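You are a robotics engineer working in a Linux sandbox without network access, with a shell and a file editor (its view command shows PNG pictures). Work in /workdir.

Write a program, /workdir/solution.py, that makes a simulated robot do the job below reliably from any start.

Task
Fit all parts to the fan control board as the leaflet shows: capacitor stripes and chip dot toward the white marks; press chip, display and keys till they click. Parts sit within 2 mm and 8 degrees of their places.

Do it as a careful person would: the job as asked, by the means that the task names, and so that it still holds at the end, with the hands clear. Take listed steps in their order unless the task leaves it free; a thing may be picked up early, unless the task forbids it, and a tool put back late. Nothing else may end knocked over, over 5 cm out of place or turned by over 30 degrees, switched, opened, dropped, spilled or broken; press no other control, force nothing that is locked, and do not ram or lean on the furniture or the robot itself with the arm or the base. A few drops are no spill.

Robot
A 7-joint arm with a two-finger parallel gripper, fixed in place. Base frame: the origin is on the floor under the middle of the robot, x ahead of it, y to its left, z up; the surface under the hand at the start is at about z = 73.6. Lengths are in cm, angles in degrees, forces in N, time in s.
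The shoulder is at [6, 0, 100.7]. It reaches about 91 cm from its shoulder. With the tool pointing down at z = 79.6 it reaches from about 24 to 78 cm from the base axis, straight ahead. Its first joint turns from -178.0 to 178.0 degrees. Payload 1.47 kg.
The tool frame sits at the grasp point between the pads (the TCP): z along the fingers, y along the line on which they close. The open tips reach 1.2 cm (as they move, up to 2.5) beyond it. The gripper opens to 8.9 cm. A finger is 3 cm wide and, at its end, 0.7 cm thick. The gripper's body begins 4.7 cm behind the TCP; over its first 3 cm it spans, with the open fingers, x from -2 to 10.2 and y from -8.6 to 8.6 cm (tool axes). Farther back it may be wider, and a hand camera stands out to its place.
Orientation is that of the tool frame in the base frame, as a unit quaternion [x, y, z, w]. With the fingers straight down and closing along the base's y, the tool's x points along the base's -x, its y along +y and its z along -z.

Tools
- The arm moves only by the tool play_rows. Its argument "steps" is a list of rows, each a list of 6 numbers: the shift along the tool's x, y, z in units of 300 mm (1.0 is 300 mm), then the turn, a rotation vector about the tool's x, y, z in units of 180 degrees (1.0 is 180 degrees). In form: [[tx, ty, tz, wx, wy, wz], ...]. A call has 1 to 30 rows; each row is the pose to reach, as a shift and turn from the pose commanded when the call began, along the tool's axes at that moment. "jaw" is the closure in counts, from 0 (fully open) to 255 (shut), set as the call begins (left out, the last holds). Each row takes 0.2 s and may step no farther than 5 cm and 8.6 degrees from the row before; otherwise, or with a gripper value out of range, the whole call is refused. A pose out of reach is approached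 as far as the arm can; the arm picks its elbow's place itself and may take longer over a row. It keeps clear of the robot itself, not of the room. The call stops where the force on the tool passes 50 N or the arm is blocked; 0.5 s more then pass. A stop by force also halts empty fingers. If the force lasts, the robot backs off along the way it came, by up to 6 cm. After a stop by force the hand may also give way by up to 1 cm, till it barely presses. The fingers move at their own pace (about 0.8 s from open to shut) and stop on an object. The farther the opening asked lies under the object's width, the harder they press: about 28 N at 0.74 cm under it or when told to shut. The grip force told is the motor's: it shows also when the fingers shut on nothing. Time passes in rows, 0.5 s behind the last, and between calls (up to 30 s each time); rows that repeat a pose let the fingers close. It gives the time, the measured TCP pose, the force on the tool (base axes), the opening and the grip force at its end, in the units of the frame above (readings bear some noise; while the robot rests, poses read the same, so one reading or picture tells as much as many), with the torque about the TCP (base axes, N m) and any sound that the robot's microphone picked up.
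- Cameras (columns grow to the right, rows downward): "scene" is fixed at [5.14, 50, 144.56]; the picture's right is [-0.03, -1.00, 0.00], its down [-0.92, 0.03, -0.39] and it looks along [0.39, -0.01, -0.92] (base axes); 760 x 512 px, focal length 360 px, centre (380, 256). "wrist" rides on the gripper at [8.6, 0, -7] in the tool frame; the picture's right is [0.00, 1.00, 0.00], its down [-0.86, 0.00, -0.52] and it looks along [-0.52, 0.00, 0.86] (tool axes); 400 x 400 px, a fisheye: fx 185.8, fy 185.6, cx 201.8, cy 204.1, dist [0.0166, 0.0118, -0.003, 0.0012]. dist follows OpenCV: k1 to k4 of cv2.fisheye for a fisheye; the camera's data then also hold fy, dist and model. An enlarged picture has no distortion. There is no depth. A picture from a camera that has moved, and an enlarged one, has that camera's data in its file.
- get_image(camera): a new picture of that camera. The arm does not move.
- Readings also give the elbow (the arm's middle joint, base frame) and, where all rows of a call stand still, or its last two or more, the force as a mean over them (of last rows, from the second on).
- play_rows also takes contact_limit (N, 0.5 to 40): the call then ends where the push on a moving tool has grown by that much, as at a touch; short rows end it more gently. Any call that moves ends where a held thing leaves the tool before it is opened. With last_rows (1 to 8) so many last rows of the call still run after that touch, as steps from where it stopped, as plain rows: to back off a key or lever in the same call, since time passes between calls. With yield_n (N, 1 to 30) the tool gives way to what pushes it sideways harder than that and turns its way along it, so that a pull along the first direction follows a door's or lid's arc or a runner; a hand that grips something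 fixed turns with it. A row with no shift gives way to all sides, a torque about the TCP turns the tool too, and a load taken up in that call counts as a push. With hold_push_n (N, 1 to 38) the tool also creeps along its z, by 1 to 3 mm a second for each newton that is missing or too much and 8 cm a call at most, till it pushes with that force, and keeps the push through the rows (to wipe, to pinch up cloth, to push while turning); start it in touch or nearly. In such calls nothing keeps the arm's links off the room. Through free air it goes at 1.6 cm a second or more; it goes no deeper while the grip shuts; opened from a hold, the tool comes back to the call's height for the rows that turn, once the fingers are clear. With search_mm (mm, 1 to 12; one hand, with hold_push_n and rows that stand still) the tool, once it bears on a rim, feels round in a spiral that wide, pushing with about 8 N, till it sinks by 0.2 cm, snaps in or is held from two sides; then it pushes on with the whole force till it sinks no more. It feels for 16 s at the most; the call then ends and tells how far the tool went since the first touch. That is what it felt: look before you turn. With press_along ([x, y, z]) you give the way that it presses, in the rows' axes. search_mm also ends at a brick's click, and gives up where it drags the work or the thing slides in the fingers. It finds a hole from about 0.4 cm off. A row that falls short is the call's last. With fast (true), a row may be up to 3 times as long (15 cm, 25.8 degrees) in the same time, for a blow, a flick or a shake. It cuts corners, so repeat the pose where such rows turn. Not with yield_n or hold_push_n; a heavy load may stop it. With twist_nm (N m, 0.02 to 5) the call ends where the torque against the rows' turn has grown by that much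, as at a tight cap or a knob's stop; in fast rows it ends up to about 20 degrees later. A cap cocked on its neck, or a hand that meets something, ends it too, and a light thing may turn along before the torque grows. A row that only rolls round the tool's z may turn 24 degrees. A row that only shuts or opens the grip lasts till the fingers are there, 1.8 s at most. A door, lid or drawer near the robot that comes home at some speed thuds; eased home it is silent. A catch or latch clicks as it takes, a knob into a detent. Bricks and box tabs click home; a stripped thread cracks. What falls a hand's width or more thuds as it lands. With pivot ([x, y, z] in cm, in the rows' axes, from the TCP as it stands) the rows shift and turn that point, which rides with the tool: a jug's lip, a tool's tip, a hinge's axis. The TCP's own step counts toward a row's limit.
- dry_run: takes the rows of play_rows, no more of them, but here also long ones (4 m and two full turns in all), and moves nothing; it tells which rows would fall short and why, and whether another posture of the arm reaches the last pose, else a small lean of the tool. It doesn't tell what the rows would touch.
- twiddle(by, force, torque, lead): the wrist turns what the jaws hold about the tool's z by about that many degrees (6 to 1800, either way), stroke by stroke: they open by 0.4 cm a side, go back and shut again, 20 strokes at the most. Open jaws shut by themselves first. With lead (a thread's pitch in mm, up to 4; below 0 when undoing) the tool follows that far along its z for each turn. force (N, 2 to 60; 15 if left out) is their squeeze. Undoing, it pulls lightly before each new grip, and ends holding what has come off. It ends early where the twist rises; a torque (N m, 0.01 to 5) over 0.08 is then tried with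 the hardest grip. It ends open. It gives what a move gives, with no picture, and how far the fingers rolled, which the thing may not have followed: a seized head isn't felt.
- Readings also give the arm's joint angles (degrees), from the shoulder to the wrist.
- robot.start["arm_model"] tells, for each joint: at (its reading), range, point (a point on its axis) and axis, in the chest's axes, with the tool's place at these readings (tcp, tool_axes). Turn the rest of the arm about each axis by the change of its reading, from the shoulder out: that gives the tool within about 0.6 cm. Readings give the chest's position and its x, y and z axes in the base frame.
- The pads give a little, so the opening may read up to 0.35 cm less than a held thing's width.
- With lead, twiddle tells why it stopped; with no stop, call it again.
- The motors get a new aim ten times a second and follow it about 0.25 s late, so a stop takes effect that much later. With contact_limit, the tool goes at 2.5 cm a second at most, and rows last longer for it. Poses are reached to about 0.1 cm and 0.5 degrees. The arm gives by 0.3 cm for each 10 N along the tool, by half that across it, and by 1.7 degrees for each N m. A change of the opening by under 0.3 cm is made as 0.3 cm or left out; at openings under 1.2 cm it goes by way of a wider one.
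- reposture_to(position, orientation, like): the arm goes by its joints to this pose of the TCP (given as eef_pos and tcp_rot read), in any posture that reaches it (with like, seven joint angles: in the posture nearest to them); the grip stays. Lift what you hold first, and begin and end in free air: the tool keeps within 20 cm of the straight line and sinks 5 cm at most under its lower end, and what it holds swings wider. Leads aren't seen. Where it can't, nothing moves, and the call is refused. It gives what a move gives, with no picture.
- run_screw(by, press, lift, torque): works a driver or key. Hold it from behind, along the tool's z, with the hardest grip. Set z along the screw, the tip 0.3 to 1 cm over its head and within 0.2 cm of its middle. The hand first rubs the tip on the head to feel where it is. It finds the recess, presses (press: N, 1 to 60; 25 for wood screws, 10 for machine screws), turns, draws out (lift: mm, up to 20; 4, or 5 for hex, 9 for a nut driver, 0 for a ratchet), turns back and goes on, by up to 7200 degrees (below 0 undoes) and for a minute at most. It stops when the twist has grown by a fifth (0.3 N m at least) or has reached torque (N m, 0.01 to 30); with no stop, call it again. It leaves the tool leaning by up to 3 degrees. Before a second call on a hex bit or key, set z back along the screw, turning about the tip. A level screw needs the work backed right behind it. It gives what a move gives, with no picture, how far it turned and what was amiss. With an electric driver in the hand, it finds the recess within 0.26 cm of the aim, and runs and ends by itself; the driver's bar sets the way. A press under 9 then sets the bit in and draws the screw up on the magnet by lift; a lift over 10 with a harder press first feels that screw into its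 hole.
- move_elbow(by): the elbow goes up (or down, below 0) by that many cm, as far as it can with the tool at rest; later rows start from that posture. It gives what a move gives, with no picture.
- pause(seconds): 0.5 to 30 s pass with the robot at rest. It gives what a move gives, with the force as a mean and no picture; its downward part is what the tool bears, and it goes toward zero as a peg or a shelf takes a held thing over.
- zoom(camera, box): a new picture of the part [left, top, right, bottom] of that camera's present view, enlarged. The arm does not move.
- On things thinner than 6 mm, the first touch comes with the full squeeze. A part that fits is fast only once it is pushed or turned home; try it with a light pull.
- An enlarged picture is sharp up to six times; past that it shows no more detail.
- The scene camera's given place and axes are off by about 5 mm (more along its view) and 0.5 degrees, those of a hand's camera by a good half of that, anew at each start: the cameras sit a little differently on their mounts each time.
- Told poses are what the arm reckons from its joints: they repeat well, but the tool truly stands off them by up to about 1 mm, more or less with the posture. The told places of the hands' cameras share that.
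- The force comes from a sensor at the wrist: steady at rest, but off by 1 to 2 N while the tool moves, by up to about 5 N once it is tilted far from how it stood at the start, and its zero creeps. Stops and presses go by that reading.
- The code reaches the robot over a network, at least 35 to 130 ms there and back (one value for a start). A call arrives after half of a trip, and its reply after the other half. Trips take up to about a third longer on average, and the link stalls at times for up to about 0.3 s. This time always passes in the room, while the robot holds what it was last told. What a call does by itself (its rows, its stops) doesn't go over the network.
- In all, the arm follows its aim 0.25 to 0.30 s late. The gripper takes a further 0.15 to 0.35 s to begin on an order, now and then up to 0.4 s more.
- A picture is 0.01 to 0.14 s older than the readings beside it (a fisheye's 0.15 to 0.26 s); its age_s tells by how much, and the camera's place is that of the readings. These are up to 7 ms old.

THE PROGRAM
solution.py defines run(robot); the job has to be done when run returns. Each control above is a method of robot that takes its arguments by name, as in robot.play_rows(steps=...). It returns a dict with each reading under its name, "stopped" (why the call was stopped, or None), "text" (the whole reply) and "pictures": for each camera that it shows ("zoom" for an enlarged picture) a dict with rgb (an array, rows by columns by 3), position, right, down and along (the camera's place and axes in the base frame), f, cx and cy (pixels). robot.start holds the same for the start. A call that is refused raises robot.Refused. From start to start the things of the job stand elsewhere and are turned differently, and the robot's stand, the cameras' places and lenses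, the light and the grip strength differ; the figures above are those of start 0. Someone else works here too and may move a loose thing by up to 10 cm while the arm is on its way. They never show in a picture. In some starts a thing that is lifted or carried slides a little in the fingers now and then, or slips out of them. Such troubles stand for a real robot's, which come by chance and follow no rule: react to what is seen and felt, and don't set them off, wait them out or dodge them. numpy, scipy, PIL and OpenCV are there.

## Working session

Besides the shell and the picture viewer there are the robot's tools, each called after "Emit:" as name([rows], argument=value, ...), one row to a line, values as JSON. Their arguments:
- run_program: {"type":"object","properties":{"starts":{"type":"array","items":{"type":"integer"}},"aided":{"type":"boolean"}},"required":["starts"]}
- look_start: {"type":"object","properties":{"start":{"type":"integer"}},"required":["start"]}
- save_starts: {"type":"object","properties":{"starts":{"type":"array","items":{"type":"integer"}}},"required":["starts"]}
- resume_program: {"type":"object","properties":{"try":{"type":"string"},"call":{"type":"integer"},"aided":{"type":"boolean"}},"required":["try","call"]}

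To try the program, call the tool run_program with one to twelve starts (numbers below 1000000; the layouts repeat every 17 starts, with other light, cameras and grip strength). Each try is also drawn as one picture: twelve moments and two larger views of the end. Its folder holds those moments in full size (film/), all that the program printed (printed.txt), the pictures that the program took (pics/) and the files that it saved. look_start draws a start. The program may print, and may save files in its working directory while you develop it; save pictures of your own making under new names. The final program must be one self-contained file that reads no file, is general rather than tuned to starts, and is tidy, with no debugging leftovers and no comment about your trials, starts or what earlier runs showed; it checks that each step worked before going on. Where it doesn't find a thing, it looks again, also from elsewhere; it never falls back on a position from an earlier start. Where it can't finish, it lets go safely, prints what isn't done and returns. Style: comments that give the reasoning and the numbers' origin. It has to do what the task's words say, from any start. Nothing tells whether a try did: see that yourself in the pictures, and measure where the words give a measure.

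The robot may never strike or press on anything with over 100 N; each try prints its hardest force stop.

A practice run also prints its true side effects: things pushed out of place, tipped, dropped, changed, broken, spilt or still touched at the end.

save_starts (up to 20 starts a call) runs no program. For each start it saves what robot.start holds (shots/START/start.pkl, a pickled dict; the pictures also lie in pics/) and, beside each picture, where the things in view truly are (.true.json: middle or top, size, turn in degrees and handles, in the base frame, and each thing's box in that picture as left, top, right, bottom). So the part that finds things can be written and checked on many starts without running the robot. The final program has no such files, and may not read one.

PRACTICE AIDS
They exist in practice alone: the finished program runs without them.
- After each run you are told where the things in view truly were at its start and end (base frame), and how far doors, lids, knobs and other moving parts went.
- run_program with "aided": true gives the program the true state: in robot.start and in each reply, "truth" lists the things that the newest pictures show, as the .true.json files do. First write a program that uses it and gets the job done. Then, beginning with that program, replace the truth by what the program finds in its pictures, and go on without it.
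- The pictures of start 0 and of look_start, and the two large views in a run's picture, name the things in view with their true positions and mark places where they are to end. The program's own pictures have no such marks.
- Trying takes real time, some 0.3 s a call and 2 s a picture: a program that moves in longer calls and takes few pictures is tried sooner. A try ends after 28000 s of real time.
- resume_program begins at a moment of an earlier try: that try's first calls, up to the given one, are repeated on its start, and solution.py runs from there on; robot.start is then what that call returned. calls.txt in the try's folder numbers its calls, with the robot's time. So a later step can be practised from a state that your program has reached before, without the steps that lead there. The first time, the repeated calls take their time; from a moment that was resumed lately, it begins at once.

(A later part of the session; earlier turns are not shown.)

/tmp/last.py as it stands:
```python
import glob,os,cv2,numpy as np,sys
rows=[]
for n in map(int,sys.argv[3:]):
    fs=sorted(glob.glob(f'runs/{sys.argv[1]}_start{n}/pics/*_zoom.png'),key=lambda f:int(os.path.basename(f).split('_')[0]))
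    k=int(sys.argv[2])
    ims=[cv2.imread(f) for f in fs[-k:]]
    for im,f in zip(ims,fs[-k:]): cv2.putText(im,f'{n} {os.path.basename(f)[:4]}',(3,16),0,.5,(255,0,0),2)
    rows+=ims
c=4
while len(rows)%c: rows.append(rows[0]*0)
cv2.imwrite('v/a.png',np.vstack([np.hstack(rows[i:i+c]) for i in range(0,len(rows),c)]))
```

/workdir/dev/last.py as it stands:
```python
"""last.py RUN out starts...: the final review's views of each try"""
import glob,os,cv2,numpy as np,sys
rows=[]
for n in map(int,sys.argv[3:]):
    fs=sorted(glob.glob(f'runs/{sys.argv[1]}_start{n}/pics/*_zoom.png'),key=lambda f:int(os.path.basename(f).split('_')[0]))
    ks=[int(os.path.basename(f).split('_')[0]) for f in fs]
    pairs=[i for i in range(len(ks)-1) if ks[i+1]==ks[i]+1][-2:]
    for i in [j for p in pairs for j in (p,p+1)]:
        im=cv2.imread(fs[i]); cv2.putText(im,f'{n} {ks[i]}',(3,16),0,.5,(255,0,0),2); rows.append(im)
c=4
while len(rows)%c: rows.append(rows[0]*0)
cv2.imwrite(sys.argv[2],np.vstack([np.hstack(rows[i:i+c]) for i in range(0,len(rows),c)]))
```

```bash
cd /workdir && timeout 20 python3 dev/last.py 044 v/a.png 146 148 149 150; timeout 20 python3 dev/last.py 044 v/b.png 152 153 154 155; timeout 20 python3 dev/last.py 044 v/c.png 156; timeout 20 python3 dev/last.py 046 v/d.png 157
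```

```text
(no output)
```

View /workdir/v/a.png

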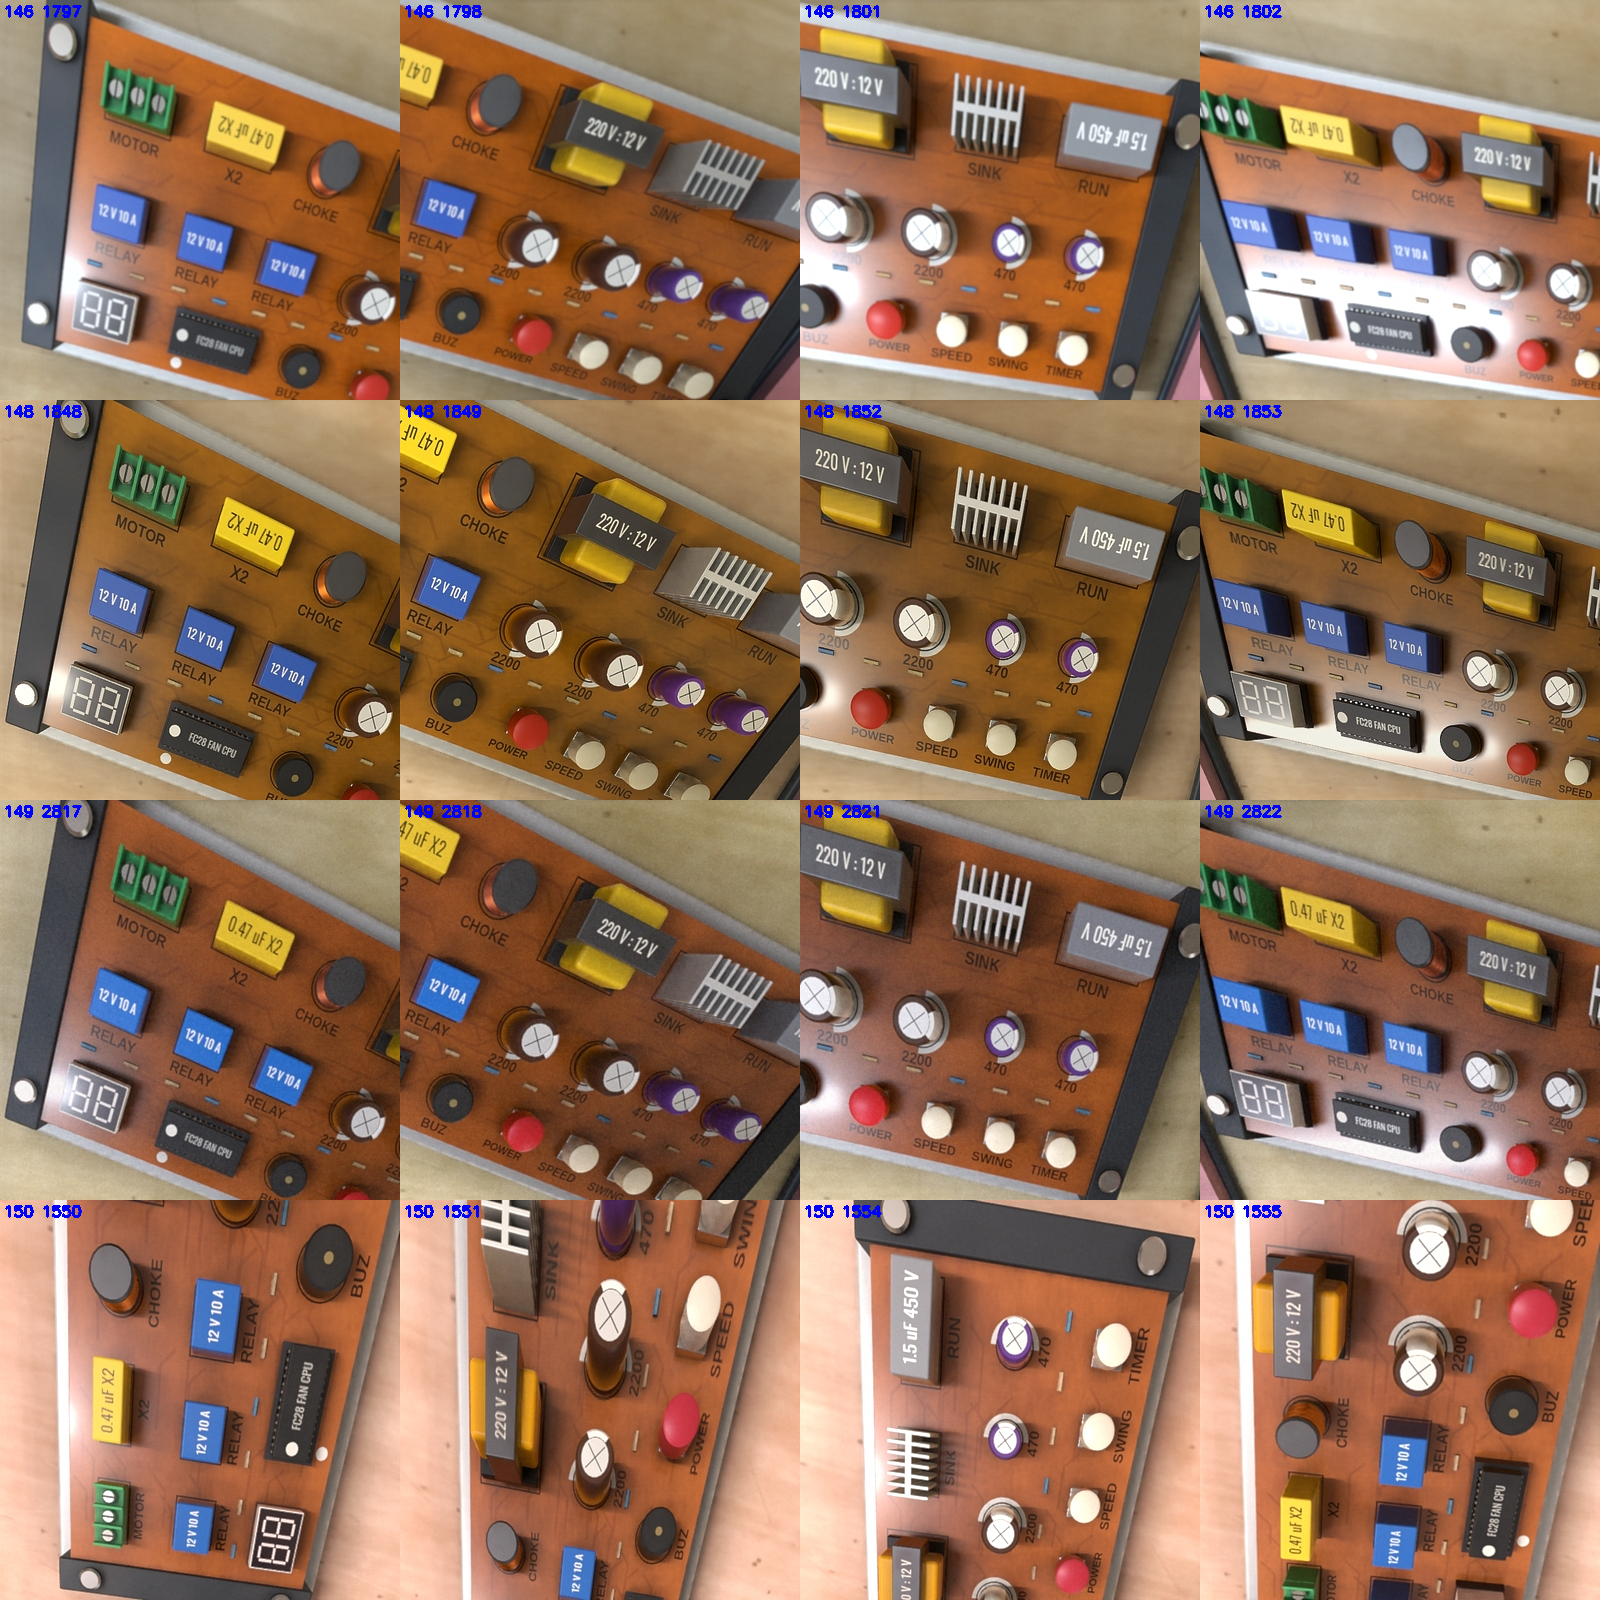

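View /workdir/v/b.png

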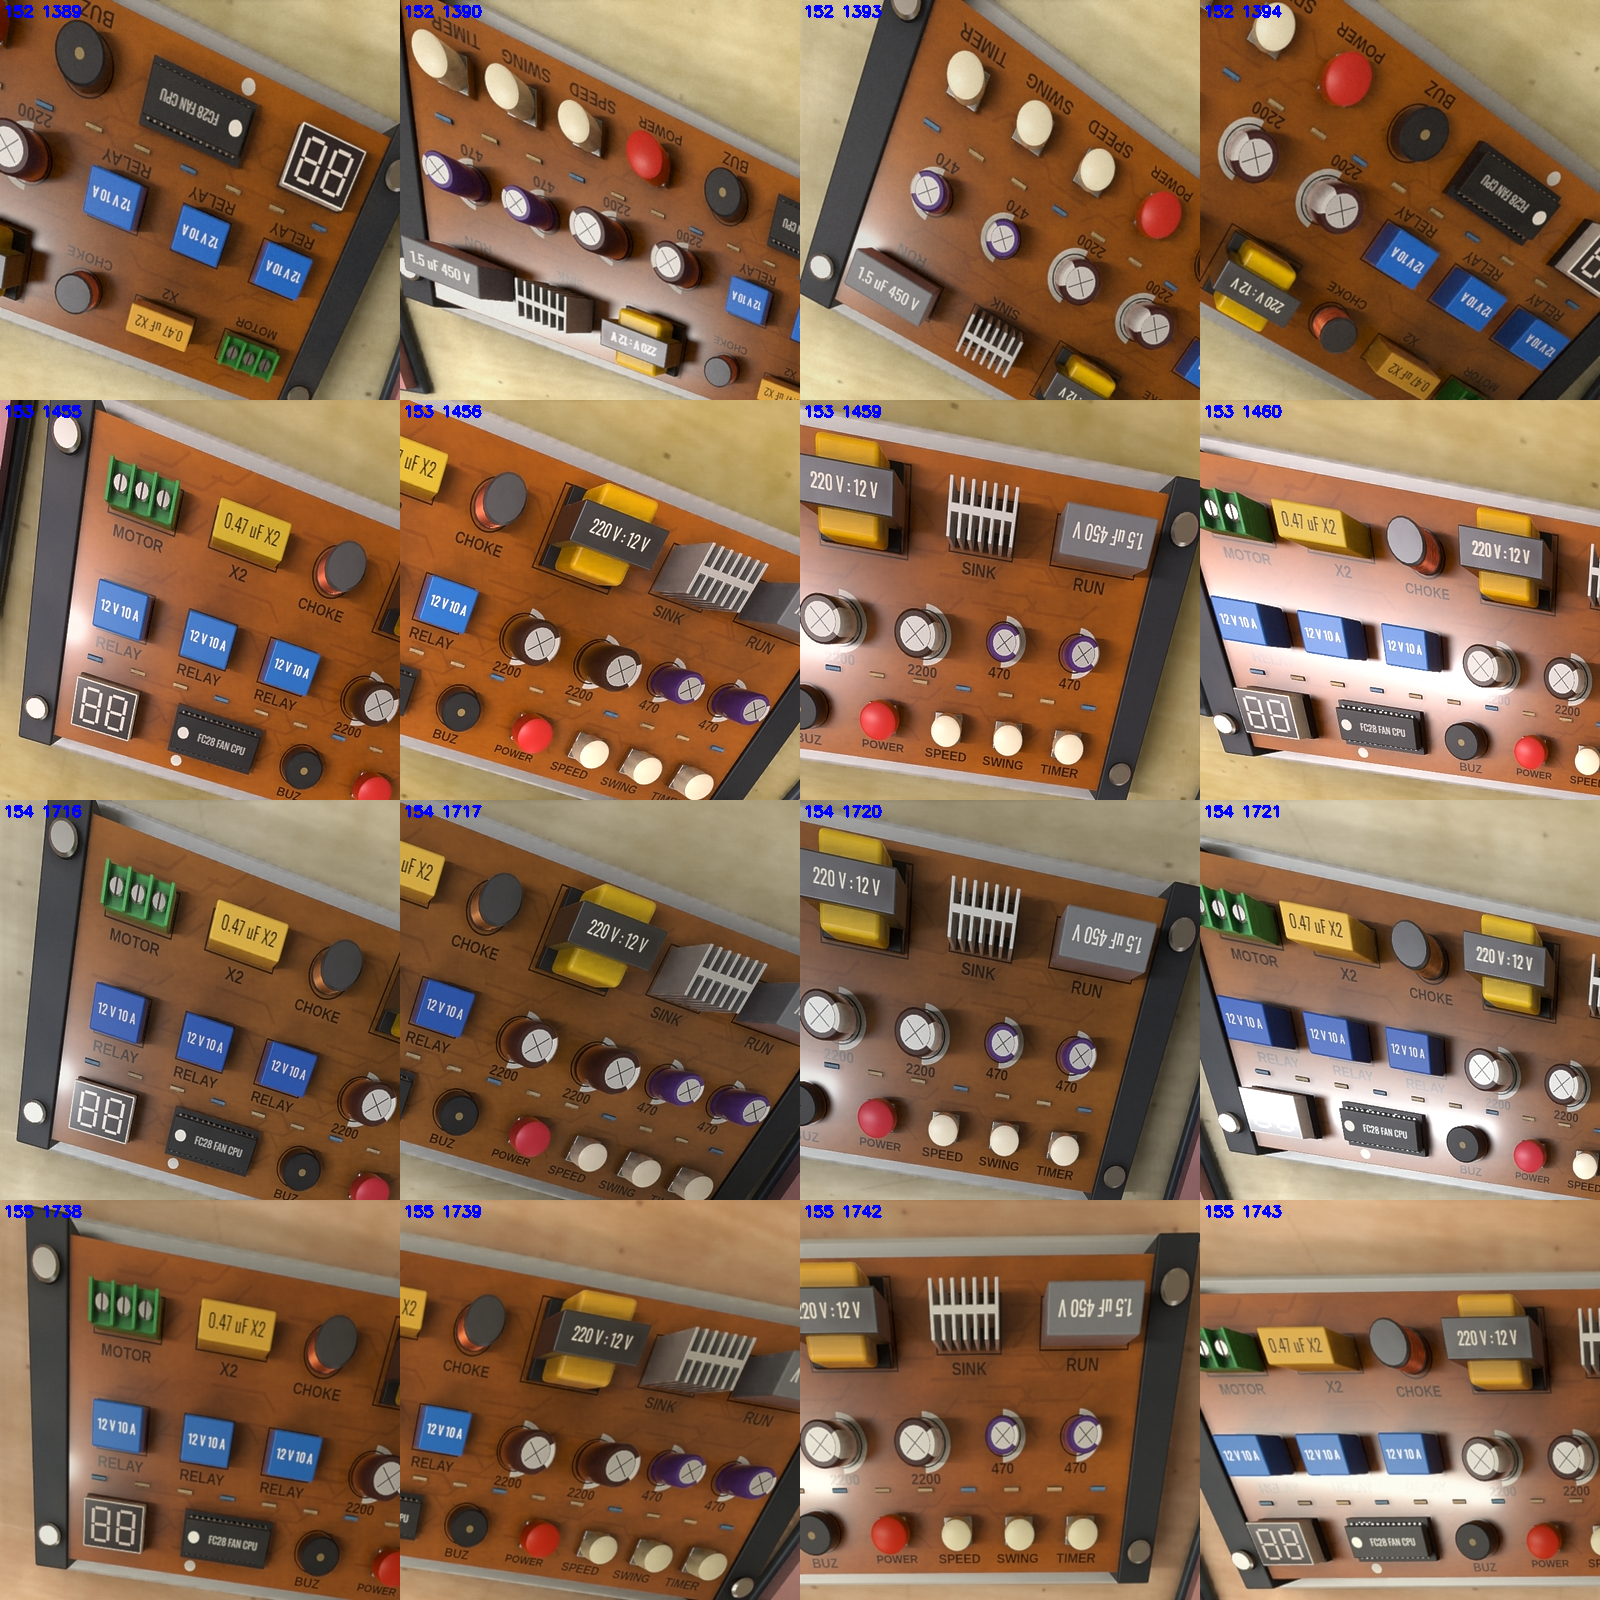

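View /workdir/v/c.png

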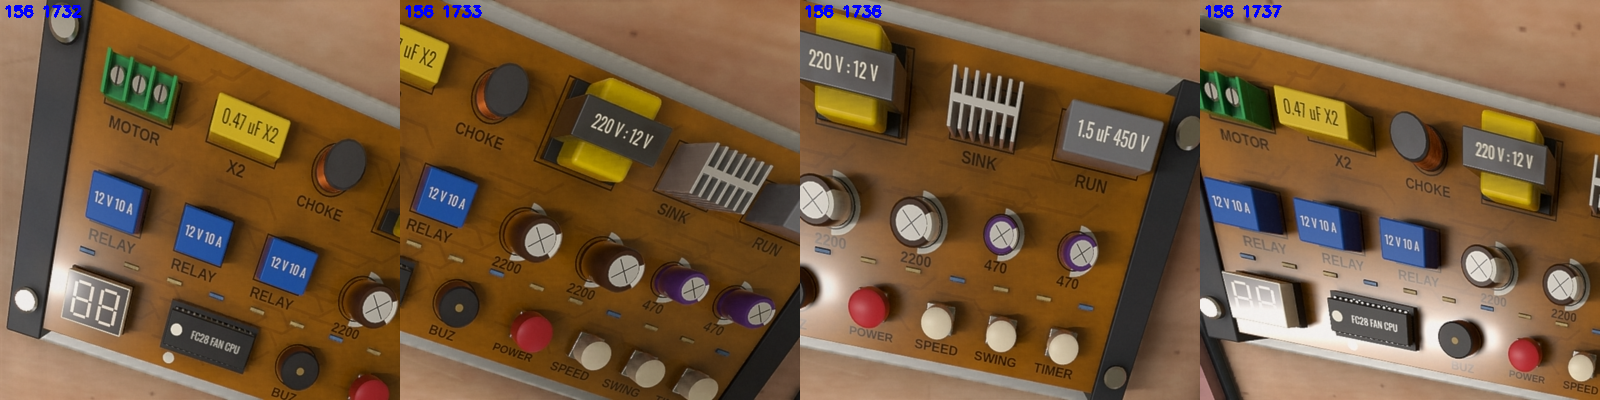

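View /workdir/v/d.png

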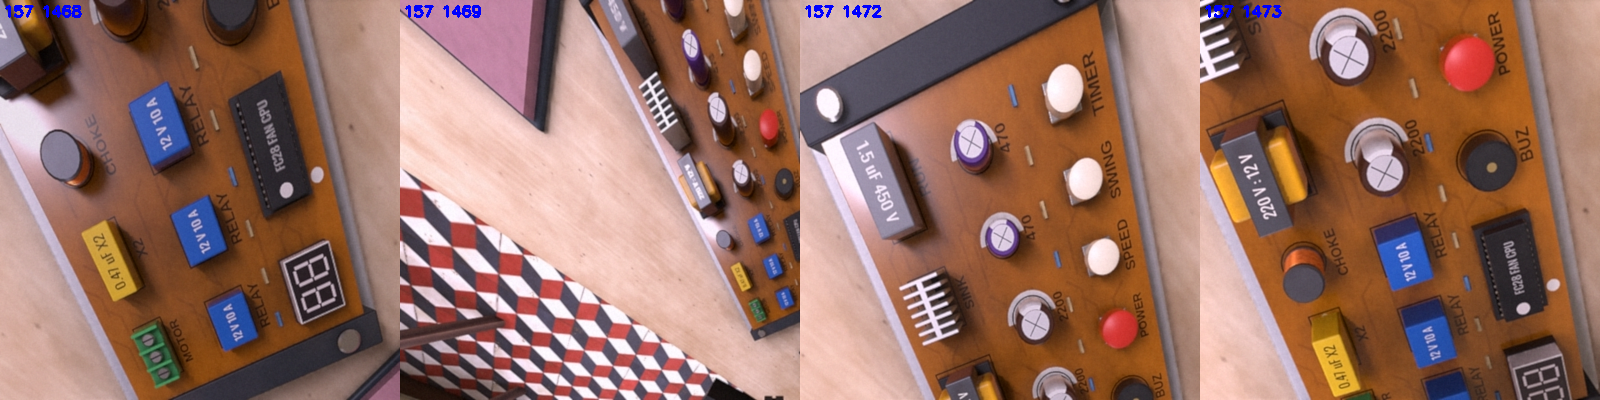

